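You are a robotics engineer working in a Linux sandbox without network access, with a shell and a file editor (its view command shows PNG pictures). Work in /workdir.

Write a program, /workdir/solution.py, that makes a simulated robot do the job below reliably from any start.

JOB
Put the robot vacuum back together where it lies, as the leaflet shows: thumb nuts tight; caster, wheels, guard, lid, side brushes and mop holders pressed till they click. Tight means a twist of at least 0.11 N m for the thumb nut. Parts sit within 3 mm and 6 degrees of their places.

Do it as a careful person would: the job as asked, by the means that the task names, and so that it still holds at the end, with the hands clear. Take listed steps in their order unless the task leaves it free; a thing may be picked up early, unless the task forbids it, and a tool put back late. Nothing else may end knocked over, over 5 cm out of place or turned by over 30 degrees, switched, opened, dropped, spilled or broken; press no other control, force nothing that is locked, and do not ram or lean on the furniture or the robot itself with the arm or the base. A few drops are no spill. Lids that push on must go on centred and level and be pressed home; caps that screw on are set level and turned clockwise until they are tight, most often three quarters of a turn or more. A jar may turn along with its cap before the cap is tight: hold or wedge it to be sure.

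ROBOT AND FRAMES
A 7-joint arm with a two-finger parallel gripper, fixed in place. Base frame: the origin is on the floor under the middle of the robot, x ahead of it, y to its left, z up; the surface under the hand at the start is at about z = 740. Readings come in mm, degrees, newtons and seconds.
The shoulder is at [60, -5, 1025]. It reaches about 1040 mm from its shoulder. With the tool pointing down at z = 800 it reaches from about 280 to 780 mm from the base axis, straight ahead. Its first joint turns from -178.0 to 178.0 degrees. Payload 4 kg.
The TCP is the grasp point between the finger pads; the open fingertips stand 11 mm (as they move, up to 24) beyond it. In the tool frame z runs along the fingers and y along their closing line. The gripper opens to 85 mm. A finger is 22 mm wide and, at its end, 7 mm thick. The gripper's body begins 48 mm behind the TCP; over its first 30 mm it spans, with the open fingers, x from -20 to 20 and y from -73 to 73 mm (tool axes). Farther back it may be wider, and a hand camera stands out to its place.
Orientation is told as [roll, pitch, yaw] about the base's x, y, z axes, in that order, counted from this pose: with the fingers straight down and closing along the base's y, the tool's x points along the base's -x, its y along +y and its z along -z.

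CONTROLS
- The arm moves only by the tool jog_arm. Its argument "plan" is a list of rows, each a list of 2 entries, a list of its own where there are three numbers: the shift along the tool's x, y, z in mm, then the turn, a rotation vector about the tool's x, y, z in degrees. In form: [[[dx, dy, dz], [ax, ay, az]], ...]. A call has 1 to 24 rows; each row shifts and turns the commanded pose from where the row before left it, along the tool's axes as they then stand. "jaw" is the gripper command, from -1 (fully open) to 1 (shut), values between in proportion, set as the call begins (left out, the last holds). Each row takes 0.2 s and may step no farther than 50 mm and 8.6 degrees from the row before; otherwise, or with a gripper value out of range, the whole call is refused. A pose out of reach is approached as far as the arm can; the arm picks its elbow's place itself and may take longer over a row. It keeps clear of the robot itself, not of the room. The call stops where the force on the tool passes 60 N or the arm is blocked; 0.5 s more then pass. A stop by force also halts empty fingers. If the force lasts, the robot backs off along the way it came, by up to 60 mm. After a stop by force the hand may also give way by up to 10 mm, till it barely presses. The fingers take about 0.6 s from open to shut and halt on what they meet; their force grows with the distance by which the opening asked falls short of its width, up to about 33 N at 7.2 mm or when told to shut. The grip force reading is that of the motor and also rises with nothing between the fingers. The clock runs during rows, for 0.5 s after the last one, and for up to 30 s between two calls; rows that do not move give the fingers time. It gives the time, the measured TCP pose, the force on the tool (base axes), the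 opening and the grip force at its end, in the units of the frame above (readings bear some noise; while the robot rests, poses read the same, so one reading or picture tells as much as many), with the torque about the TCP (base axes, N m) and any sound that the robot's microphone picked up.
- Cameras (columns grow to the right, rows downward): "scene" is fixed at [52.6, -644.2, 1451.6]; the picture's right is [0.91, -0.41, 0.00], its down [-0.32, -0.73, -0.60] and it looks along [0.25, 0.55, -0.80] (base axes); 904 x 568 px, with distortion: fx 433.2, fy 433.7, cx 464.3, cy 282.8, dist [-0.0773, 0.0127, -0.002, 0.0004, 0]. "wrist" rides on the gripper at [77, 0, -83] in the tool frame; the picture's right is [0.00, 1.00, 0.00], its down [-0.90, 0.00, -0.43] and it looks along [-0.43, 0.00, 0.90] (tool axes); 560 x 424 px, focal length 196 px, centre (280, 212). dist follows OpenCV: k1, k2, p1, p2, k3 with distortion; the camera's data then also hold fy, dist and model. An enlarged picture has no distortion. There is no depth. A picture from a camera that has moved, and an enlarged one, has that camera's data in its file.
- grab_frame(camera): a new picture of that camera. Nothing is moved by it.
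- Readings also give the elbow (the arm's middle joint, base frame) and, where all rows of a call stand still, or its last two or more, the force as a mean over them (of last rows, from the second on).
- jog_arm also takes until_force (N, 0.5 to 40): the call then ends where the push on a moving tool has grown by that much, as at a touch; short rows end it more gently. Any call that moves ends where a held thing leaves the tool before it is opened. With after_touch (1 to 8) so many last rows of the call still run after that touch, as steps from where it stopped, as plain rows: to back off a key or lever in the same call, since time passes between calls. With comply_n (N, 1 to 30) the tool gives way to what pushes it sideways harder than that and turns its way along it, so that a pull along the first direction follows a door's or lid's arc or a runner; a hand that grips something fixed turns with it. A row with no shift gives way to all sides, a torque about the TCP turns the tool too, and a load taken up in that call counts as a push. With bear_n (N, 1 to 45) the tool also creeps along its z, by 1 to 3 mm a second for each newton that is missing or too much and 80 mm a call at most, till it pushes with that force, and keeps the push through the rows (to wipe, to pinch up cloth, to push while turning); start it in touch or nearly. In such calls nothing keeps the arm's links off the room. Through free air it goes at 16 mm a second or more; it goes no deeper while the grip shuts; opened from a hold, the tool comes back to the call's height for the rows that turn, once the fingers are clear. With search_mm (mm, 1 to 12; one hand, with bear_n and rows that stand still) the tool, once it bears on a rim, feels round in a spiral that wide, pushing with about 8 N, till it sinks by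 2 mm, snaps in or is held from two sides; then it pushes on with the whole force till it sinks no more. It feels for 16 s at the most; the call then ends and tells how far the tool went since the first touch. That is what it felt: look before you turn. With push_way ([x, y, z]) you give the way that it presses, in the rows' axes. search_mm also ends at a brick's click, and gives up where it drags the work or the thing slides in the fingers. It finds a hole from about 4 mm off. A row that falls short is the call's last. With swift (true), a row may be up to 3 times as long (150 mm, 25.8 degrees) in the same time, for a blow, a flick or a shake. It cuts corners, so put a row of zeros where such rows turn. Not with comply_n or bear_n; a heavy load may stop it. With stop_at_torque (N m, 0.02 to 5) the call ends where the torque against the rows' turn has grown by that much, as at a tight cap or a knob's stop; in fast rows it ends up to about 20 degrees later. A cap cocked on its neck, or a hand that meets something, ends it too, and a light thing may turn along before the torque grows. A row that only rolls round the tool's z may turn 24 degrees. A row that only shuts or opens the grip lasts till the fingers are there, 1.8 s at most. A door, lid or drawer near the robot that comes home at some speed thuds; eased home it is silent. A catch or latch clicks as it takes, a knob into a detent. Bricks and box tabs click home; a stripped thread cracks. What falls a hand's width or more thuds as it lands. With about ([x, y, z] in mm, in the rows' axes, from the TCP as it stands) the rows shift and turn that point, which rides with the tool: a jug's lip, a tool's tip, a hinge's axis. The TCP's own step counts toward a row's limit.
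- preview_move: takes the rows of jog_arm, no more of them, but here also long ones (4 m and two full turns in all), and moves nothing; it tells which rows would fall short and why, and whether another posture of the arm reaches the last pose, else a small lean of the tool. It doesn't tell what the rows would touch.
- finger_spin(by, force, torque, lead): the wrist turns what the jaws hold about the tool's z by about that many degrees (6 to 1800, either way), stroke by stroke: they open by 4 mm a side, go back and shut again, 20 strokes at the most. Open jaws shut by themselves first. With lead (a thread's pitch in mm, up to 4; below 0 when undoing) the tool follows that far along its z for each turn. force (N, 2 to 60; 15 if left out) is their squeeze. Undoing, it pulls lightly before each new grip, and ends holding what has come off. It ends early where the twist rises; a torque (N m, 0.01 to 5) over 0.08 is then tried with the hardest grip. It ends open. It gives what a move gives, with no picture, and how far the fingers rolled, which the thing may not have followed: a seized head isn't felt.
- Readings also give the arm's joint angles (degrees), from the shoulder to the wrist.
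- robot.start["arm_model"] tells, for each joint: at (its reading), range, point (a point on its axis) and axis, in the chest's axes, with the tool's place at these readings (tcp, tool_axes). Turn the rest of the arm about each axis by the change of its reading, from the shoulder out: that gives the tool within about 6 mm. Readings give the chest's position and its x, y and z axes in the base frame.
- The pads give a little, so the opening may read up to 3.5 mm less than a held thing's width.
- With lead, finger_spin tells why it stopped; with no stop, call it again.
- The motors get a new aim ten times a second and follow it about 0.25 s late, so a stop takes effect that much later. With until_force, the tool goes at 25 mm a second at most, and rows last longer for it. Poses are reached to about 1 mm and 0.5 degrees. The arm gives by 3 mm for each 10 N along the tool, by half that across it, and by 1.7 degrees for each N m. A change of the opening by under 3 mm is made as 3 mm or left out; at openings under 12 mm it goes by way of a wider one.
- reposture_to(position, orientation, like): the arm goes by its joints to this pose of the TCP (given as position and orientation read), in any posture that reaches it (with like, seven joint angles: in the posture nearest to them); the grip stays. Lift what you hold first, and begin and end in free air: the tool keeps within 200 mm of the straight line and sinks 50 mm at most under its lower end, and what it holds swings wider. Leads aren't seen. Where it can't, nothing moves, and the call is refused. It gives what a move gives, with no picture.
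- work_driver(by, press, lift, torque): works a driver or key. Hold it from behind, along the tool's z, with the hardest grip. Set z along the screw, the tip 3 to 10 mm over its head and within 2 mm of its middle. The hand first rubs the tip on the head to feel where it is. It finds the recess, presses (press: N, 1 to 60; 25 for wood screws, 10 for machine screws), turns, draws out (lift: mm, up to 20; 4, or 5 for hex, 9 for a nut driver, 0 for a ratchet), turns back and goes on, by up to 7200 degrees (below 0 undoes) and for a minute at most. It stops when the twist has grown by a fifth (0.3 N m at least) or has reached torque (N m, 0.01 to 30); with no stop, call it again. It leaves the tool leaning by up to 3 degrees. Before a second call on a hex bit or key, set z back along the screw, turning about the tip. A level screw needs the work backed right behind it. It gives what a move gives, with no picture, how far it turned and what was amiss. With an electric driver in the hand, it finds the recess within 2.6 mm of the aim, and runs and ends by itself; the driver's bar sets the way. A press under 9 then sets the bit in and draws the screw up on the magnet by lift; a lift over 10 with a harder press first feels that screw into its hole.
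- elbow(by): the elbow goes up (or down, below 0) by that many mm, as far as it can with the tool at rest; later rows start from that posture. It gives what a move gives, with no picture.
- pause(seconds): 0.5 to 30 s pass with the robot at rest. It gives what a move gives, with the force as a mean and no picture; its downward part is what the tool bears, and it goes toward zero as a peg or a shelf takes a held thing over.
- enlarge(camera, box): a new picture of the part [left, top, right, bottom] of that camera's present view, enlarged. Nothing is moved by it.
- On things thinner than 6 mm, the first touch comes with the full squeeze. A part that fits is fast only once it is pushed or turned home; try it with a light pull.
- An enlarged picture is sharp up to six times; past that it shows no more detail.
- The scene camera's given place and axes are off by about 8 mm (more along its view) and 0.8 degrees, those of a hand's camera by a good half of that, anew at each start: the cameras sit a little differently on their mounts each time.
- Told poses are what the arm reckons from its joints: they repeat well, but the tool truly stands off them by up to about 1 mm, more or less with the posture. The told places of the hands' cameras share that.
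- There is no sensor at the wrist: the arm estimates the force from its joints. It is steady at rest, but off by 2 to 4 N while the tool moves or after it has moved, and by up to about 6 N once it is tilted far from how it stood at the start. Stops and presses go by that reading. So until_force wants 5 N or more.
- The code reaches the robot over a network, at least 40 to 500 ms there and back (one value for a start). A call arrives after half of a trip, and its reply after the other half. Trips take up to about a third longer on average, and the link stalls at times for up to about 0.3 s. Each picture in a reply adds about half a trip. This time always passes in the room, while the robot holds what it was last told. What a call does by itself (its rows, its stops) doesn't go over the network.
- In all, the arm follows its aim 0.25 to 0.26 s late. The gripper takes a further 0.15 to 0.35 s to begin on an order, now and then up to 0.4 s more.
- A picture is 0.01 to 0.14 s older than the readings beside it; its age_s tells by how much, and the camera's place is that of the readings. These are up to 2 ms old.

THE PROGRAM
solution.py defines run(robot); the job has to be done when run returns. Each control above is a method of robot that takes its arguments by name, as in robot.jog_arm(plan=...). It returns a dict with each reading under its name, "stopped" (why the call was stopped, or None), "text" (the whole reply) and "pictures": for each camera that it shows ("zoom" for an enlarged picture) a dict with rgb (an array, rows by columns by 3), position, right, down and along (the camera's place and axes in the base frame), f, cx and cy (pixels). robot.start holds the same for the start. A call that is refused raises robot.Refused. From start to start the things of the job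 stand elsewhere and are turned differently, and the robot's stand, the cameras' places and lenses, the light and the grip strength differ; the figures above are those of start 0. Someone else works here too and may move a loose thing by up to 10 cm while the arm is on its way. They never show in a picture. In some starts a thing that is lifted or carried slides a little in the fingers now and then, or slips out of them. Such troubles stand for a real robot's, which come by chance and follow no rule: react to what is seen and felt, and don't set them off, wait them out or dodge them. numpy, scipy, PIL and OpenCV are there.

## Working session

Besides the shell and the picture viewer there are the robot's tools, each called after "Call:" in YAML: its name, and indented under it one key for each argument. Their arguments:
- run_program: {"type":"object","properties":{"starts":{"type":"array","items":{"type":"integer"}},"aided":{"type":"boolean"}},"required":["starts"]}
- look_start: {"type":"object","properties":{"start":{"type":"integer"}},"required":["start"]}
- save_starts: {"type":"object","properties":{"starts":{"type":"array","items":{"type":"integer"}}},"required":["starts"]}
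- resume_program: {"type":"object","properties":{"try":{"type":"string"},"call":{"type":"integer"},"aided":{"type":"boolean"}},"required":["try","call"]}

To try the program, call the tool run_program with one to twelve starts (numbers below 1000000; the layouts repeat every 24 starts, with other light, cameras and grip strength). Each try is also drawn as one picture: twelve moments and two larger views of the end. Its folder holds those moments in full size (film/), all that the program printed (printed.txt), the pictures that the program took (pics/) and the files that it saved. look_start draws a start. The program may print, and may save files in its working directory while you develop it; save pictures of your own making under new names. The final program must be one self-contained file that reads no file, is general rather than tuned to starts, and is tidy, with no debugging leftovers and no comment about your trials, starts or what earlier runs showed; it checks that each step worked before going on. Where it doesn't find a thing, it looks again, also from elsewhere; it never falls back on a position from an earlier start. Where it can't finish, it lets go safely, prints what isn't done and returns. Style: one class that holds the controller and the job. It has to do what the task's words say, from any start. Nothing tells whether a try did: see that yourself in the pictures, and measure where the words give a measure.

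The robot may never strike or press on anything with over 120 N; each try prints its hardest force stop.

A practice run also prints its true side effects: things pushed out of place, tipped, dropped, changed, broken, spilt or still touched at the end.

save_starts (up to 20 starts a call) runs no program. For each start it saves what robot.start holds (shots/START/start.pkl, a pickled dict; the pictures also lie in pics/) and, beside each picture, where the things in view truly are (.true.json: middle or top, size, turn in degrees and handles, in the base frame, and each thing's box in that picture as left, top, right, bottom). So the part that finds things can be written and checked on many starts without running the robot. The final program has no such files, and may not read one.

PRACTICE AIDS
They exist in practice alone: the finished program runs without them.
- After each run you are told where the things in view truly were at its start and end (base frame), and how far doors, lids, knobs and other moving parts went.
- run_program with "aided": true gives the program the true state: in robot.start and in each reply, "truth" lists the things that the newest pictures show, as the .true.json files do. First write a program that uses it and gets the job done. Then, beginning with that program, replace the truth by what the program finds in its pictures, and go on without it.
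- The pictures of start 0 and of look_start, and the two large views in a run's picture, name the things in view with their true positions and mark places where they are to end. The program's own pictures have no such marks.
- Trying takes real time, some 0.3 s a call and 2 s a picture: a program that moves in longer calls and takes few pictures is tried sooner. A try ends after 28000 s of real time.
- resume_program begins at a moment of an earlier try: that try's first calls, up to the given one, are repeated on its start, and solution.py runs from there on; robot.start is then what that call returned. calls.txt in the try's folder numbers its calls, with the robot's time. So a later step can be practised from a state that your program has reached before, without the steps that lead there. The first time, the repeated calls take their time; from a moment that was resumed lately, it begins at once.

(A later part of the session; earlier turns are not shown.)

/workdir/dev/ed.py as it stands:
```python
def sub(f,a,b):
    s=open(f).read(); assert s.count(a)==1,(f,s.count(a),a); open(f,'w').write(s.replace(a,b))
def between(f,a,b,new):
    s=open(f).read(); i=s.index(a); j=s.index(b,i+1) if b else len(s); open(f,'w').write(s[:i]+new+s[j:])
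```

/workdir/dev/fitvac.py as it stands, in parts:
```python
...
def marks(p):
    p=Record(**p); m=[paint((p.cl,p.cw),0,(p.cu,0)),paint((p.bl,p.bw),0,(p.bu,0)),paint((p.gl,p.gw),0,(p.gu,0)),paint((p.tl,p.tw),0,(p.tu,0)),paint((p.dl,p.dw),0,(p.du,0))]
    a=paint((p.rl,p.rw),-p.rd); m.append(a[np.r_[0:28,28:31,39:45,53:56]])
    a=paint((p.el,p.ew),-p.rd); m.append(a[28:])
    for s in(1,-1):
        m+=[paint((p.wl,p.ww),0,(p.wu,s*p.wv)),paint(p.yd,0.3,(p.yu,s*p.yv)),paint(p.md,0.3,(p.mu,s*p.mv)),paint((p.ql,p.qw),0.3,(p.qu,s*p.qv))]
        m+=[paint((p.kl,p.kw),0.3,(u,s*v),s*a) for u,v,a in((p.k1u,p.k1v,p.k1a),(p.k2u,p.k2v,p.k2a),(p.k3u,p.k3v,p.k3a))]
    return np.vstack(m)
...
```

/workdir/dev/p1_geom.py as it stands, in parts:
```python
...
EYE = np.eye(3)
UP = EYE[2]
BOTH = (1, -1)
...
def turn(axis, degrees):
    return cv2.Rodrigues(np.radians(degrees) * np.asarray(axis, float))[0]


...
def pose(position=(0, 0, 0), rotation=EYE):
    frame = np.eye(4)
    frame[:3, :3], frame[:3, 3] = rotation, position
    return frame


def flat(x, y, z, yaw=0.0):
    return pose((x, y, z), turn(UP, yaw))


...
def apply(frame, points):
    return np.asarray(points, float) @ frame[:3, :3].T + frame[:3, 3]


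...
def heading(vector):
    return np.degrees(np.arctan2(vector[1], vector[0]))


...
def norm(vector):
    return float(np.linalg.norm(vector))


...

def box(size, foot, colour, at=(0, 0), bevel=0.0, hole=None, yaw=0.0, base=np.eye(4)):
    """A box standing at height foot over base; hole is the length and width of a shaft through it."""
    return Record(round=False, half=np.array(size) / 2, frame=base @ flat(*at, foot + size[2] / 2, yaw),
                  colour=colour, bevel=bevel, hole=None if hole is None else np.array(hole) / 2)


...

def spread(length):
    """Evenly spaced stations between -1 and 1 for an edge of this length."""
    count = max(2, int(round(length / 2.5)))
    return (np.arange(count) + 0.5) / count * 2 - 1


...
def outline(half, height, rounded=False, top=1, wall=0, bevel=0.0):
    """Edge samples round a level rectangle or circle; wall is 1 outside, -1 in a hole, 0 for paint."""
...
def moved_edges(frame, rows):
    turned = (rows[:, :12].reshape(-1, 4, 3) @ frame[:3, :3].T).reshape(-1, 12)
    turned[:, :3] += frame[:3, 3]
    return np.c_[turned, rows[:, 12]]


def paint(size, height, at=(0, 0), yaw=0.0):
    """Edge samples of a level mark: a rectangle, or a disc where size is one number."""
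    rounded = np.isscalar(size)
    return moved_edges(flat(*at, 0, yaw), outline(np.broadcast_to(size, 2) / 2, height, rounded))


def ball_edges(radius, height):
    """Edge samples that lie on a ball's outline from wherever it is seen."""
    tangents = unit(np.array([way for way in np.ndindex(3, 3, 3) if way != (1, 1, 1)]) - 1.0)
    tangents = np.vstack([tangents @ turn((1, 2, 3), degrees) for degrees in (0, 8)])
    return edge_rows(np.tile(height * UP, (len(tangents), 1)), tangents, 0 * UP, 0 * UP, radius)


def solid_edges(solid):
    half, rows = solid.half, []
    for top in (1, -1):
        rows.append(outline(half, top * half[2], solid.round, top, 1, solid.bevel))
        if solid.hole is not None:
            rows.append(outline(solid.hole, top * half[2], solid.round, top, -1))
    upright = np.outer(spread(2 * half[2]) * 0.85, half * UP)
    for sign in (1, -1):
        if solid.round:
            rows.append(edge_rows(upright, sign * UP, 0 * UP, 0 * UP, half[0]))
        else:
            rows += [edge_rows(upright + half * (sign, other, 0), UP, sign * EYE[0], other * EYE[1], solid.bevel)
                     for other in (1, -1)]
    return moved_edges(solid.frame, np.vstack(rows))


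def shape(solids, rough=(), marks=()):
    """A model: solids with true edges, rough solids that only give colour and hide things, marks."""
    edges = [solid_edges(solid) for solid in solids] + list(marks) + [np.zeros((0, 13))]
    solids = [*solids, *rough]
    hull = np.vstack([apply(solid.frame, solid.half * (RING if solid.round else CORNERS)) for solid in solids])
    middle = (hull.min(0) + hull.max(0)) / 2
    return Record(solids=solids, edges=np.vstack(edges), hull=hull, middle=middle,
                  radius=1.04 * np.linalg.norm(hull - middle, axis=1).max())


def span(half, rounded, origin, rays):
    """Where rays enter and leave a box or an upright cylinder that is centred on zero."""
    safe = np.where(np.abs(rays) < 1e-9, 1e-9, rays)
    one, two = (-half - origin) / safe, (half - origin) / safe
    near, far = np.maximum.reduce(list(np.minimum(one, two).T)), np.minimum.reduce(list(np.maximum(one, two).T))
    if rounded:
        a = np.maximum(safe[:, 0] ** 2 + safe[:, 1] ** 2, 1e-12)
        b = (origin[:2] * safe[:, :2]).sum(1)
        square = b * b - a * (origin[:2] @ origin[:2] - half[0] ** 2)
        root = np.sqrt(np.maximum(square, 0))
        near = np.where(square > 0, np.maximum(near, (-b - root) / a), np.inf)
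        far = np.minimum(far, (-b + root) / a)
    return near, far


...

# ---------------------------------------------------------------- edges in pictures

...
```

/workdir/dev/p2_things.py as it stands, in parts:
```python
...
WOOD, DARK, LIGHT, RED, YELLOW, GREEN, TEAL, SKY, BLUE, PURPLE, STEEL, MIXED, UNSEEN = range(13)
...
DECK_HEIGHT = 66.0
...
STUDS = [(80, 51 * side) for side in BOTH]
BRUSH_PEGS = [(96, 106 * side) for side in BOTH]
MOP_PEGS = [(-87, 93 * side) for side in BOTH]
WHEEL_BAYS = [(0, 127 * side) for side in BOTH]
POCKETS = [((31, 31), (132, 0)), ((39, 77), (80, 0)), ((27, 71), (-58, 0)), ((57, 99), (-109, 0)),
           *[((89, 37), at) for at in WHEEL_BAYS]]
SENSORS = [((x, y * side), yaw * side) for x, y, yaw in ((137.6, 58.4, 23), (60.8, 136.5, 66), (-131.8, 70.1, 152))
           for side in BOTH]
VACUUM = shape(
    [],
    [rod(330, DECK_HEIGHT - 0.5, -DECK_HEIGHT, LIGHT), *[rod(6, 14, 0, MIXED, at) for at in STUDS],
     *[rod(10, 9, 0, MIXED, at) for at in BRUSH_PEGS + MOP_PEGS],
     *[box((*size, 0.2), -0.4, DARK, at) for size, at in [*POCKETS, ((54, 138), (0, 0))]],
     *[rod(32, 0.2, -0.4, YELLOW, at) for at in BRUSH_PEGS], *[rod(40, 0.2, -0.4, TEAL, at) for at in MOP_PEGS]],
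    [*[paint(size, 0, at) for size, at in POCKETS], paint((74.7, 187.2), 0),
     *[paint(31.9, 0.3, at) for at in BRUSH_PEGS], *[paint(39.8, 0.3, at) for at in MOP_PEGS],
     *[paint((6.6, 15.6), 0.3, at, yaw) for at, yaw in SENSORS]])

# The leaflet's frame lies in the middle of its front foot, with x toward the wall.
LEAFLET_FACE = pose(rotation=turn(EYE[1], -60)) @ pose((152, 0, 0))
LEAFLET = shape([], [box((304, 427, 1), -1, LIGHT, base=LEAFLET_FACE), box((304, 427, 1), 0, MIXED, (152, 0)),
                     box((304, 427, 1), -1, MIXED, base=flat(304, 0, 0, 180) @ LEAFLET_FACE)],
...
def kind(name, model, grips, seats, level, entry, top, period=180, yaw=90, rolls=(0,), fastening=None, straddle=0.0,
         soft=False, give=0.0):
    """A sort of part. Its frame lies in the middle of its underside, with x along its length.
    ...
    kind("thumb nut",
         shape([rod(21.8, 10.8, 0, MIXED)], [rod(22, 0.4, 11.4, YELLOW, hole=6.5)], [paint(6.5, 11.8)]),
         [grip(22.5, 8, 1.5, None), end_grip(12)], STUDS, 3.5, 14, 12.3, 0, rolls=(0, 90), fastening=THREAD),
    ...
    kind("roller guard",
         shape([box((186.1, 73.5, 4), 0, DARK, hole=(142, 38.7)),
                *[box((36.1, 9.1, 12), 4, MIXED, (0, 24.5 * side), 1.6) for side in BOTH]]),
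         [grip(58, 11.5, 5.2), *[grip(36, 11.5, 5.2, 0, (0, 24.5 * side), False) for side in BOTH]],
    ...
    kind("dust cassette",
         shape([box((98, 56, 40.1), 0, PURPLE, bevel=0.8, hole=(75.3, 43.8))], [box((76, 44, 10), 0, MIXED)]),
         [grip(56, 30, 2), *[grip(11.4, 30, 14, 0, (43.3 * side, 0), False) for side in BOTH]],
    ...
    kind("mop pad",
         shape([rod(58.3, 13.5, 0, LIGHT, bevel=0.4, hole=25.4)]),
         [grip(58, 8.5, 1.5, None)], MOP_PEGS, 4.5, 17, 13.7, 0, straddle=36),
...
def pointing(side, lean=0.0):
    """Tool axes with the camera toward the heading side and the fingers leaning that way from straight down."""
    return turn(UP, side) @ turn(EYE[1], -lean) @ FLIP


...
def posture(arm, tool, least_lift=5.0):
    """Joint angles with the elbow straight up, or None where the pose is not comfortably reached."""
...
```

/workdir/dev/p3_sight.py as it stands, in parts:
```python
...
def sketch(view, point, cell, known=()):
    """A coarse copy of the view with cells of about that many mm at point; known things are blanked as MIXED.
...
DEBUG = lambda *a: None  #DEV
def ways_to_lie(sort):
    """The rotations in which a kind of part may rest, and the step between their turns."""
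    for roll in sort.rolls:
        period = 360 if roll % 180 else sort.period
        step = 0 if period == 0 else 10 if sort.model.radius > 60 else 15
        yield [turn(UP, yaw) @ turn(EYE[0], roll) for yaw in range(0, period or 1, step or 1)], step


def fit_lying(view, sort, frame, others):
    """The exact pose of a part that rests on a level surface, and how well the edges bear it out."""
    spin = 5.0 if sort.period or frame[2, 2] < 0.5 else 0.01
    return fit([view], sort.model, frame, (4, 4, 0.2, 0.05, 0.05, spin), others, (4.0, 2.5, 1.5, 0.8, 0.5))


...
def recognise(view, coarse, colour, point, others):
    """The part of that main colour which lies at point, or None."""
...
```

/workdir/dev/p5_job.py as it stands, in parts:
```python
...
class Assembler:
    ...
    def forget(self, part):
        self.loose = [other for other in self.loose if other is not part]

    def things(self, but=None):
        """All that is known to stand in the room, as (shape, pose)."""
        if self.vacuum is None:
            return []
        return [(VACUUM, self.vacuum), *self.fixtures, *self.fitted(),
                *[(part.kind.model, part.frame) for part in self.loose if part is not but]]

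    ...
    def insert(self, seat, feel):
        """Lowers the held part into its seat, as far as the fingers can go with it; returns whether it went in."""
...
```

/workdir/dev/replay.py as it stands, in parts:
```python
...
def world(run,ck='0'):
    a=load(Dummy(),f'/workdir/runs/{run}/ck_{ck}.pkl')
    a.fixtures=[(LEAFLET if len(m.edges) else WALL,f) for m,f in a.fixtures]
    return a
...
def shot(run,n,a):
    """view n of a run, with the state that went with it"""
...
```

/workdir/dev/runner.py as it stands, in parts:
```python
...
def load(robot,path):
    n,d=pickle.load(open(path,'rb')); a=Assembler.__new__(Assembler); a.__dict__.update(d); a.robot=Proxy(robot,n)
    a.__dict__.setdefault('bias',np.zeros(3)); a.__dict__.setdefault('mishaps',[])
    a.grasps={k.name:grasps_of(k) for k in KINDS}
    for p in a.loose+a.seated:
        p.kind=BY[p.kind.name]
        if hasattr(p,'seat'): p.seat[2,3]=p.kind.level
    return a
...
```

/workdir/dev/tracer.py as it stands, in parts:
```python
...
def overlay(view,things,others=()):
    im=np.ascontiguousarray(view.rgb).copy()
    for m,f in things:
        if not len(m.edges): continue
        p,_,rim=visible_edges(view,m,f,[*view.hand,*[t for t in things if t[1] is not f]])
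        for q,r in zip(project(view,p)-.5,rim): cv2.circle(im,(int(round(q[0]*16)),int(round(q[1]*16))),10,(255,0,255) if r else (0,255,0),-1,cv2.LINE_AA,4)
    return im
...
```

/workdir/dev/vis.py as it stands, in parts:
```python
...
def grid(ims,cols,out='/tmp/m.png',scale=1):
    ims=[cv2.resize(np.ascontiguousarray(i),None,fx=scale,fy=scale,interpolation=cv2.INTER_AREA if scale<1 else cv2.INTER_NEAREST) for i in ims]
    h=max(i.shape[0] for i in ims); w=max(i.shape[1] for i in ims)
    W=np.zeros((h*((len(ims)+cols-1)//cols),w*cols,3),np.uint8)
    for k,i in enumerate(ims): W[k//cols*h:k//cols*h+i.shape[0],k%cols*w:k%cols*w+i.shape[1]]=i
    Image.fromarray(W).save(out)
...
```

View /tmp/m.png

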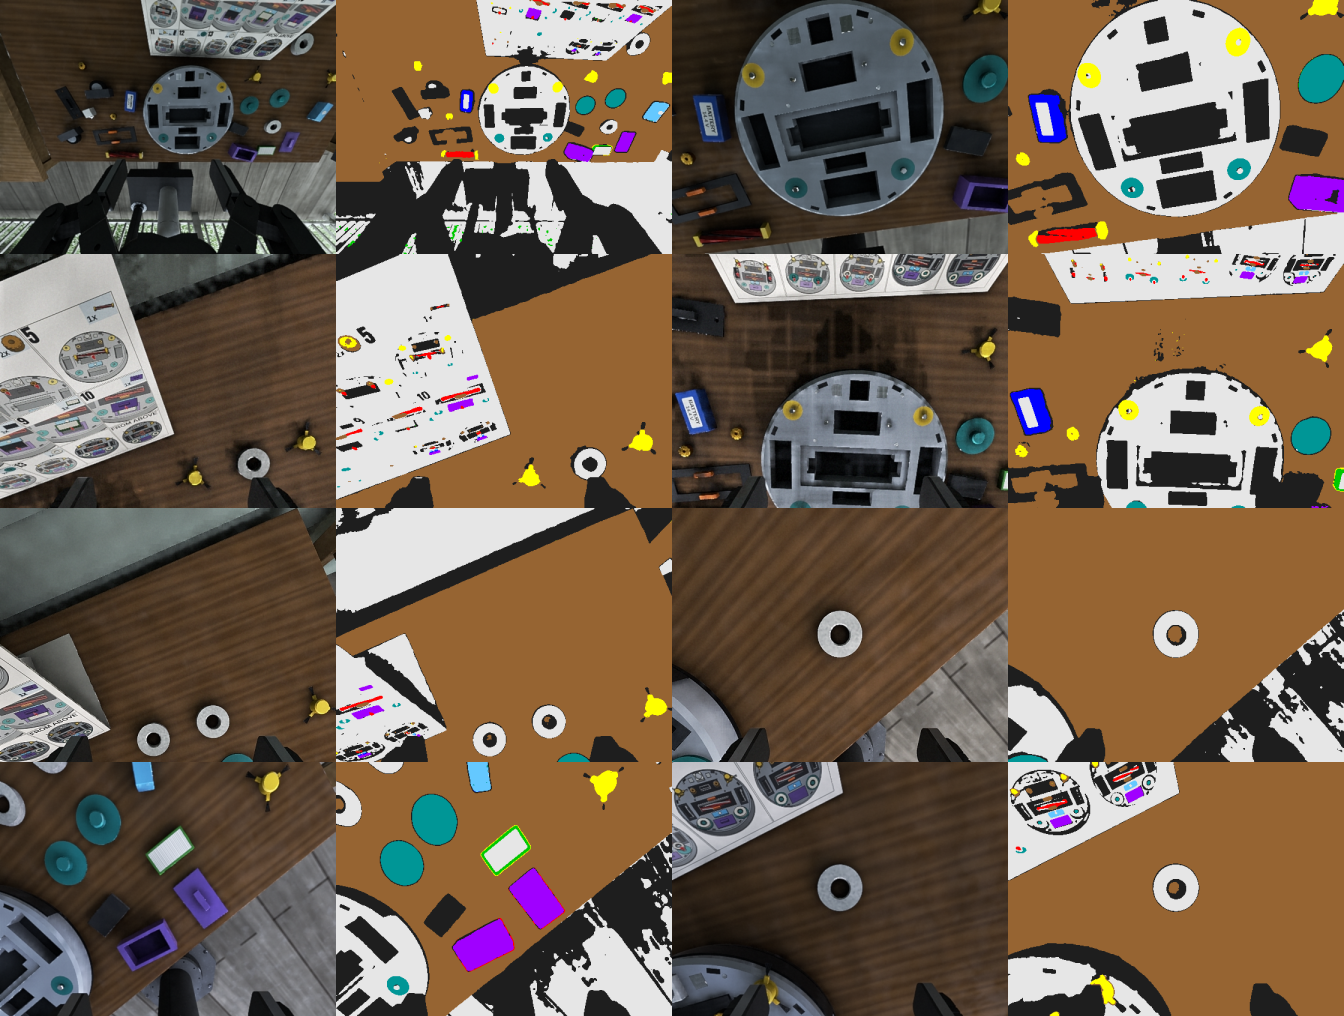

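```bash
cd /workdir; cat > /tmp/t.py <<'EOF'
import sys; sys.path.insert(0,'/workdir/dev')
from replay import *
a=world('017_start38','16'); print(a.vacuum[:3,3],heading(a.vacuum[:3,0]),a.arm)
for at in MOP_PEGS+[(-109,0)]:
    p=apply(a.vacuum,(*at,0)); print(at,p,norm((p-a.arm.shoulder)[:2]))
    for lean in (0,-15,15):
      out=[]
      for h in (0,45,75):
        tool=pose(p+(25+h)*UP,pointing(heading(p-a.arm.shoulder),lean))
        line=tool[:3,3]-a.arm.hand*tool[:3,2]-a.arm.shoulder
        j=posture(a.arm,tool,-90); out.append((round(norm(line)),None if j is None else j.round().tolist()))
      print('  ',lean,out)
import json
for s in range(24):
    t=json.load(open(glob.glob(f'/workdir/shots/{s}/pics/*scene.true.json')[0]))
    t=t if isinstance(t,list) else t.get('things',t)
    v=[x for x in t if 'vacuum' in str(x.get('name'))][0]
    if s==0: print(v)
    m=np.array(v.get('middle',v.get('top',v.get('position')))); yaw=v.get('turn',v.get('yaw'))
    print(s,m[:2].round(),yaw,end=' | ')
print(pickle.load(open('/workdir/shots/0/start.pkl','rb'))['arm_model']['range'])
EOF
python3 /tmp/t.py
```

```text
[396.05 -60.92 805.86] -0.31881239813577217 namespace(shoulder=array([  60.1,   -0.1, 1024.8]), upper=420.8536681555715, fore=314.4022264552209, hand=309.50042003202515)
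(-87, 93) [309.57  32.56 805.86] 251.5941752538079
   0 [(277, [7.0, 17.0, 0.0, 139.0, -0.0, 24.0, 0.0]), (298, [7.0, 9.0, 0.0, 135.0, -0.0, 36.0, 0.0]), (316, [7.0, 5.0, 0.0, 132.0, -0.0, 43.0, 0.0])]
   -15 [(348, [7.0, 25.0, 0.0, 126.0, -0.0, 44.0, 0.0]), (364, [7.0, 19.0, 0.0, 123.0, -0.0, 53.0, 0.0]), (377, [7.0, 16.0, 0.0, 120.0, -0.0, 59.0, 0.0])]
   15 [(201, None), (228, None), (249, [7.0, -4.0, 0.0, 144.0, 0.0, 25.0, 0.0])]
(-87, -93) [ 308.53 -153.43  805.86] 291.94009594753845
   0 [(314, [-32.0, 20.0, 0.0, 132.0, -0.0, 28.0, 0.0]), (333, [-32.0, 14.0, 0.0, 129.0, -0.0, 38.0, 0.0]), (349, [-32.0, 10.0, 0.0, 126.0, -0.0, 45.0, 0.0])]
   -15 [(387, [-32.0, 29.0, 0.0, 119.0, 0.0, 48.0, 0.0]), (401, [-32.0, 23.0, 0.0, 116.0, 0.0, 56.0, 0.0]), (413, [-32.0, 20.0, 0.0, 113.0, -0.0, 62.0, 0.0])]
   15 [(236, None), (260, [-32.0, 7.0, 0.0, 142.0, -0.0, 16.0, 0.0]), (278, [-32.0, 1.0, 0.0, 139.0, -0.0, 25.0, 0.0])]
(-109, 0) [287.05 -60.31 805.86] 234.799979201722
   0 [(262, [-15.0, 16.0, 0.0, 142.0, -0.0, 23.0, 0.0]), (284, [-15.0, 7.0, 0.0, 137.0, -0.0, 35.0, 0.0]), (302, [-15.0, 3.0, 0.0, 134.0, -0.0, 43.0, 0.0])]
   -15 [(332, [-15.0, 24.0, 0.0, 129.0, 0.0, 42.0, 0.0]), (349, [-15.0, 17.0, 0.0, 126.0, 0.0, 52.0, 0.0]), (363, [-15.0, 14.0, 0.0, 123.0, 0.0, 58.0, 0.0])]
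   15 [(187, None), (215, None), (237, None)]
{'name': 'robot vacuum', 'centre': [430.0, -80.0, 780.0], 'size': [330.0, 330.0, 80.0], 'yaw': -90.0, 'tilt': 0, 'foot_top_z': [740.0, 820.0], 'box': [446, 163, 600, 291]}Traceback (most recent call last):
  File "/tmp/t.py", line 20, in <module>
    print(s,m[:2].round(),yaw,end=' | ')
            ~^^^^
IndexError: too many indices for array: array is 0-dimensional, but 1 were indexed
```

```bash
cd /workdir; cat > /tmp/t.py <<'EOF'
import sys; sys.path.insert(0,'/workdir/dev')
from replay import *
import json
for s in range(24):
    t=json.load(open(glob.glob(f'/workdir/shots/{s}/pics/*scene.true.json')[0]))
    t=t if isinstance(t,list) else t.get('things',t)
    v=[x for x in t if 'vacuum' in str(x.get('name'))][0]
    F=flat(*v['centre'],v['yaw']+90)
    r=[round(norm(apply(F,(*at,0))[:2]-(60,0))) for at in MOP_PEGS+[(-109,0),(132,0)]+BRUSH_PEGS]
    print(s,np.round(v['centre'][:2]),v['yaw'],r)
print(pickle.load(open('/workdir/shots/0/start.pkl','rb'))['arm_model']['range'])
EOF
python3 /tmp/t.py; awk '/checkpoint 7 /{p=1} /checkpoint 11 /{p=0} p' runs/017_start38/log.txt | grep -A12 'move ' | grep -v '^   t' | cut -c1-120 | head -30; grep -n 'stops so far' runs/017_start{26,36,37,38}/log.txt | awk -F"stops so far" '!s[substr($1,1,17) $2]++' | cut -c1-260
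```

```text
0 [430. -80.] -90.0 [283, 332, 273, 508, 467, 502]
1 [580.  20.] -90.0 [448, 439, 411, 652, 629, 622]
2 [470. -28.] -93.0 [335, 339, 302, 543, 517, 519]
3 [406. -36.] -90.0 [265, 289, 240, 479, 448, 464]
4 [567. 210.] -89.0 [516, 437, 449, 673, 680, 614]
5 [467. -77.] -90.0 [320, 362, 308, 544, 504, 535]
6 [588. -74.] -178.0 [618, 432, 525, 571, 659, 459]
7 [487. 215.] -89.0 [457, 362, 383, 600, 613, 536]
8 [505. -71.] -89.0 [357, 396, 344, 581, 540, 570]
9 [518. 175.] -89.0 [455, 381, 390, 616, 620, 560]
10 [ 477. -176.] -89.0 [339, 428, 356, 576, 516, 586]
11 [421. -37.] -89.0 [278, 305, 255, 494, 461, 480]
12 [430. -30.] -90.0 [290, 309, 263, 503, 472, 485]
13 [561. -84.] -91.0 [416, 448, 401, 639, 599, 625]
14 [396. -60.] -91.0 [253, 290, 234, 472, 436, 462]
15 [530. -30.] -90.0 [388, 402, 362, 603, 571, 582]
16 [524.  18.] -93.0 [399, 379, 356, 596, 578, 562]
17 [514. -75.] -90.0 [367, 404, 353, 591, 551, 579]
18 [ 405. -125.] -90.0 [260, 338, 267, 493, 441, 498]
19 [530.  20.] -90.0 [399, 390, 362, 602, 580, 572]
20 [467. -87.] -93.0 [325, 361, 309, 547, 509, 535]
21 [ 389. -290.] -135.0 [371, 357, 330, 570, 550, 539]
22 [430.  20.] -90.0 [305, 292, 262, 502, 483, 474]
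23 [478. -84.] -91.0 [333, 373, 320, 557, 516, 547]
[[-175.0, 175.0], [-126.0, 126.0], [-175.0, 175.0], [2.0, 145.0], [-175.0, 175.0], [-117.0, 117.0], [-175.0, 175.0]]
## move roller guard final True tilt 0 skew 0
   view 84
## approach [0.89 -0.40 0.04 -0.00 -0.00 -0.08] 0.77
## gripped roller guard 58 58.00 35.80 [0.31 -0.45 0.54]
## hold [0.60 0.41 -0.25 -0.01 -0.09 -0.29] 0.83
   view 85
--
## move dust cassette final True tilt 0 skew 0
   view 92
## approach [-0.29 0.11 -0.00 -0.00 0.00 0.02] 0.98
## gripped dust cassette 56 56.10 29.30 [-0.31 0.64 0.33]
## hold [-0.77 0.45 0.09 0.05 -0.34 -0.20] 0.98
   view 93
--
## move foam filter final True tilt 0 skew 0
   view 100
## approach [-0.18 0.39 0.01 0.00 0.00 -0.14] 0.96
## gripped foam filter 42 33.50 2.80 [-0.56 -0.66 -0.14]
## hold [0.48 -0.00 0.09 0.00 0.21 -0.06] 0.45
   view 101
--
## move pleated filter final False tilt 30 skew 0
   view 108
## approach [-0.08 -0.54 0.03 0.00 -0.00 0.09] 1.00
## gripped pleated filter 74 74.10 34.80 [-0.39 -0.39 0.40]
## hold [0.31 0.37 0.66 -0.13 -1.26 0.11] 0.99
   view 109
--
## move pleated filter final True tilt -15 skew 0
   view 113
runs/017_start26/log.txt:1011:   t1408 [478.30 97.80 861.80] lean 0 F [-1.10 -0.60 6.20] w 0.00 23.30 j3 -7 j7 -20 err 32.3 stopped in row 7: the force on the tool passed its limit at 63 N (the readings are from after the stop) {'stops so far': '1, the hardest
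runs/017_start26/log.txt:1265:   t1693 [464.60 -156.30 861.80] lean 0 F [-1.20 -0.40 5.60] w 0.00 22.80 j3 11 j7 25 err 32.2 stopped in row 7: the force on the tool passed its limit at 65 N (the readings are from after the stop) {'stops so far': '2, the hardes
runs/017_start36/log.txt:847:   t1342 [432.30 97.40 861.90] lean 0 F [-1.40 -0.10 6.40] w 0.00 29.40 j3 10 j7 -8 err 31.9 stopped in row 7: the force on the tool passed its limit at 64 N (the readings are from after the stop) {'stops so far': '1, the hardest a
runs/017_start36/log.txt:920:   t1437 [430.60 -158.20 861.80] lean 1 F [-1.30 1.30 6.80] w 0.00 29.10 j3 12 j7 32 err 31.8 stopped in row 7: the force on the tool passed its limit at 63 N (the readings are from after the stop) {'stops so far': '2, the hardest 
runs/017_start38/log.txt:886:   t1453 [396.40 -188.00 861.80] lean 1 F [-1.80 3.10 6.20] w 0.00 26.20 j3 13 j7 38 err 32.0 stopped in row 7: the force on the tool passed its limit at 63 N (the readings are from after the stop) {'stops so far': '1, the hardest 
```

```bash
cd /workdir; cat > /tmp/e.py <<'EOF'
import sys; sys.path.insert(0,'/workdir/dev')
from ed import *
f='/workdir/dev/p1_geom.py'
between(f,'def box(','def spread','''def box(size, foot, colour, at=(0, 0), bevel=0.0, yaw=0.0, base=np.eye(4)):
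    """A box standing at height foot over base."""
    return Record(round=False, half=np.array(size) / 2, frame=base @ flat(*at, foot + size[2] / 2, yaw),
                  colour=colour, bevel=bevel)


def rod(diameter, length, foot, colour, at=(0, 0), bevel=0.0, axis=EYE):
    """A cylinder standing at height foot, then turned about its middle by axis."""
    solid = box((diameter, diameter, length), foot, colour, at, bevel)
    solid.round, solid.frame = True, solid.frame @ pose(rotation=axis)
    return solid


''')
between(f,'def paint(','def ball_edges','''def paint(size, height, at=(0, 0), yaw=0.0, top=1, wall=0):
    """Edge samples of a level mark: a rectangle, or a disc where size is one number."""
    return moved_edges(flat(*at, 0, yaw), outline(np.broadcast_to(size, 2) / 2, height, np.isscalar(size), top, wall))


def mouths(size, tall):
    """Edge samples of both ends of an upright hole."""
    return [paint(size, tall, wall=-1), paint(size, 0, top=-1, wall=-1)]


''')
between(f,'    half, rows = solid.half, []','    upright =','''    half = solid.half
    rows = [outline(half, top * half[2], solid.round, top, 1, solid.bevel) for top in BOTH]
''')
sub(f,'''def shape(solids, rough=(), marks=()):
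    """A model: solids with true edges, rough solids that only give colour and hide things, marks."""''','''def shape(solids, rough=(), marks=(), hollows=()):
    """A model: solids with true edges, rough solids that only give colour and hide things, marks, and hollows."""''')
sub(f,'''    return Record(solids=solids, edges=np.vstack(edges), hull=hull, middle=middle,
''','''    weights = [solid.half.prod() for solid in solids]
    return Record(solids=solids, hollows=hollows, edges=np.vstack(edges), hull=hull, middle=middle,
                  centre=np.average([solid.frame[:3, 3] for solid in solids], 0, weights),
''')
between(f,'def span(','# ---------------------------------------------------------------- edges in','''def span(solid, frame, origin, rays, grow):
    """Where rays enter and leave a solid of a thing that stands at frame."""
    place, half = frame @ solid.frame, np.maximum(solid.half + grow, 0)
    origin, rays = (origin - place[:3, 3]) @ place[:3, :3], rays @ place[:3, :3]
    safe = np.where(np.abs(rays) < 1e-9, 1e-9, rays)
    one, two = (-half - origin) / safe, (half - origin) / safe
    near, far = np.maximum.reduce(list(np.minimum(one, two).T)), np.minimum.reduce(list(np.maximum(one, two).T))
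    if solid.round:
        a = np.maximum(safe[:, 0] ** 2 + safe[:, 1] ** 2, 1e-12)
        b = (origin[:2] * safe[:, :2]).sum(1)
        square = b * b - a * (origin[:2] @ origin[:2] - half[0] ** 2)
        root = np.sqrt(np.maximum(square, 0))
        near = np.where(square > 0, np.maximum(near, (-b - root) / a), np.inf)
        far = np.minimum(far, (-b + root) / a)
    return near, far


def cast(things, origin, rays, grow=0.0):
    """Distance and colour at which each ray first meets one of the (shape, pose) things."""
    depth, colour = np.full(len(rays), np.inf), np.full(len(rays), -1)
    for model, frame in things:
        line = apply(frame, model.middle) - origin
        chosen = np.flatnonzero(line @ line - (rays @ line) ** 2 < (model.radius + 2 * abs(grow)) ** 2)
        if len(chosen) == 0:
            continue
        gaps = [(*span(hollow, frame, origin, rays[chosen], -grow), hollow.colour) for hollow in model.hollows]
        for solid in model.solids:
            near, far = span(solid, frame, origin, rays[chosen], grow)
            shown = np.full(len(chosen), solid.colour)
            for enter, leave, lining in gaps:
                within = (enter < near) & (near < leave)
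                near[within], shown[within] = leave[within], lining
            hit = (near < far) & (near > 0) & (near < depth[chosen])
            depth[chosen[hit]], colour[chosen[hit]] = near[hit], shown[hit]
    return depth, colour


def outside(solid, points):
    """How far the points lie outside a solid; below zero within it."""
    local = np.abs((points - solid.frame[:3, 3]) @ solid.frame[:3, :3])
    if solid.round:
        local = np.c_[np.hypot(local[:, 0], local[:, 1]), np.zeros(len(local)), local[:, 2]]
    gap = local - solid.half
    return np.linalg.norm(np.maximum(gap, 0), axis=1) + np.minimum(gap.max(1), 0)


def clearance(things, points, enough=80.0):
    """Distance from each point to the nearest of the (shape, pose) things, up to enough."""
    best = np.full(len(points), enough)
    for model, frame in things:
        local = (points - frame[:3, 3]) @ frame[:3, :3]
        chosen = np.flatnonzero(np.linalg.norm(local - model.middle, axis=1) < model.radius + enough)
        if len(chosen):
            gap = np.min([outside(solid, local[chosen]) for solid in model.solids], 0)
            gap = np.max([gap, *[-outside(hollow, local[chosen]) for hollow in model.hollows]], 0)
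            best[chosen] = np.minimum(best[chosen], gap)
    return best


''')
f='/workdir/dev/p2_things.py'
between(f,'POCKETS =','SENSORS','''POCKETS = [((31, 31), 20, (132, 0)), ((39, 77), 31, (80, 0)), ((27, 71), 22, (-58, 0)), ((57, 99), 40, (-109, 0)),
           *[((89, 37), 30, at) for at in WHEEL_BAYS]]
''')
between(f,'VACUUM = shape(','# The leaflet','''VACUUM = shape(
    [],
    [rod(330, DECK_HEIGHT - 0.5, -DECK_HEIGHT, LIGHT), *[rod(6, 14, 0, MIXED, at) for at in STUDS],
     *[rod(10, 9, 0, MIXED, at) for at in BRUSH_PEGS + MOP_PEGS],
     *[rod(32, 0.2, -0.4, YELLOW, at) for at in BRUSH_PEGS], *[rod(40, 0.2, -0.4, TEAL, at) for at in MOP_PEGS]],
    [*[paint(size, 0, at) for size, _, at in POCKETS], paint((74.7, 187.2), 0),
     *[paint(31.9, 0.3, at) for at in BRUSH_PEGS], *[paint(39.8, 0.3, at) for at in MOP_PEGS],
     *[paint((6.6, 15.6), 0.3, at, yaw) for at, yaw in SENSORS]],
    [box((*size, 99), -depth, colour, at) for size, depth, at, colour in
     [((74.7, 187.2), 4, (0, 0), LIGHT), ((54, 138), 30, (0, 0), DARK), ((28.5, 165), 26.5, (0, 0), DARK),
      *[(*pocket, DARK) for pocket in POCKETS]]])

''')
sub(f,'''[rod(22, 0.4, 11.4, YELLOW, hole=6.5)], [paint(6.5, 11.8)]),''','''[rod(22, 0.4, 11.4, YELLOW)], [paint(6.5, 11.8)],
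               [rod(6.5, 99, -40, MIXED)]),''')
sub(f,'''shape([box((186.1, 73.5, 4), 0, DARK, hole=(142, 38.7)),
                *[box((36.1, 9.1, 12), 4, MIXED, (0, 24.5 * side), 1.6) for side in BOTH]]),''','''shape([box((186.1, 73.5, 4), 0, DARK), *[box((36.1, 9.1, 12), 4, MIXED, (0, 24.5 * side), 1.6) for side in BOTH]],
               [], mouths((142, 38.7), 4), [box((142, 38.7, 99), -40, DARK)]),''')
sub(f,'''shape([box((98, 56, 40.1), 0, PURPLE, bevel=0.8, hole=(75.3, 43.8))], [box((76, 44, 10), 0, MIXED)]),''','''shape([box((98, 56, 40.1), 0, PURPLE, bevel=0.8)], [], mouths((75.3, 43.8), 40.1)[:1],
               [box((75.3, 43.8, 99), 10, MIXED)]),''')
sub(f,'''shape([rod(58.3, 13.5, 0, LIGHT, bevel=0.4, hole=25.4)]),''','''shape([rod(58.3, 13.5, 0, LIGHT, bevel=0.4)], [], mouths(25.4, 13.5), [rod(25.4, 99, -40, LIGHT)]),''')
f='/workdir/dev/p3_sight.py'
between(f,'def ways_to_lie','def fit_lying','''def ways_to_lie(sort):
    """The usual rotations of a kind of part on the table, in groups that may look alike, and the step within each."""
    for roll in sort.rolls:
        step = 10 if sort.model.radius > 60 else 15
        if roll % 180:
            for quarter in range(0, 360, 90):
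                yield [turn(UP, quarter + yaw) @ turn(EYE[0], roll) for yaw in range(0, 90, step)], step
        else:
            yield [turn(UP, yaw) @ turn(EYE[0], roll) for yaw in range(0, sort.period or 1, step)], sort.period and step


''')
EOF
python3 /tmp/e.py; cat > /tmp/t.py <<'EOF'
import sys; sys.path.insert(0,'/workdir/dev')
from replay import *
p3_sight.DEBUG=lambda s,f,a,sh,su: print('     ',s.name,round(f[2,2]),round(heading(f[:3,2])),round(a),round(sh,2),round(su,2)) if s.name=='ball caster' else None
ims=[]
for run,ns in (('017_start35',(25,28,31)),('017_start26',(25,30,57))):
    a=world(run,'1')
    for n in ns:
        v=shot(run,n,a); part=[p for p in a.loose if p.kind.name=='ball caster'][-1]; a.forget(part); m=apply(part.frame,part.kind.model.middle)
        t=time.time(); q=recognise(v,sketch(v,m,1.2,a.things()),LIGHT,np.r_[m[:2],a.table],a.things())
        print(run,n,q.kind.name,q.trust,round(q.frame[2,2]),round(heading(q.frame[:3,2])),time.time()-t)
        ims.append(overlay(v,[(q.kind.model,q.frame)])[60:360,130:430])
grid(ims,6,scale=0.7)
EOF
python3 /tmp/t.py
```

```text
      ball caster 1 74 882 0.85 0.47
      ball caster 0 -75 1007 0.83 0.97
      ball caster 0 15 1078 0.88 0.75
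      ball caster 0 134 800 0.66 0.28
      ball caster 0 -94 860 0.7 0.21
017_start35 25 ball caster 1.802045753719014 0 -75 0.3290436267852783
      ball caster 1 70 884 0.85 0.46
      ball caster 0 -75 978 0.8 0.99
      ball caster 0 15 1045 0.85 0.73
      ball caster 0 134 814 0.67 0.28
      ball caster 0 -92 842 0.69 0.27
017_start35 28 ball caster 1.785835837717109 0 -75 0.3402266502380371
      ball caster 1 98 901 0.87 0.47
      ball caster 0 -75 1010 0.83 0.99
      ball caster 0 15 1083 0.89 0.68
      ball caster 0 139 816 0.67 0.31
      ball caster 0 -93 851 0.7 0.21
017_start35 31 ball caster 1.8162314524371062 0 -75 0.22724652290344238
      ball caster 1 9 1001 0.94 0.48
      ball caster 0 -2 924 0.74 0.28
      ball caster 0 8 986 0.8 0.45
      ball caster 0 78 898 0.73 0.21
      ball caster 0 -142 1091 0.88 0.94
017_start26 25 ball caster 1.8201005667415724 0 -142 0.21404480934143066
      ball caster 1 130 891 0.87 0.47
      ball caster 0 -2 886 0.74 0.32
      ball caster 0 23 976 0.82 0.51
      ball caster 0 78 826 0.69 0.28
      ball caster 0 -141 1009 0.85 0.99
017_start26 30 ball caster 1.830408917316765 0 -141 0.21358680725097656
      ball caster 1 -24 815 0.81 1.0
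      ball caster 0 -30 577 0.49 0.63
      ball caster 0 -7 522 0.44 0.41
017_start26 57 ball caster 1.807673166543331 1 -24 0.18138909339904785
```

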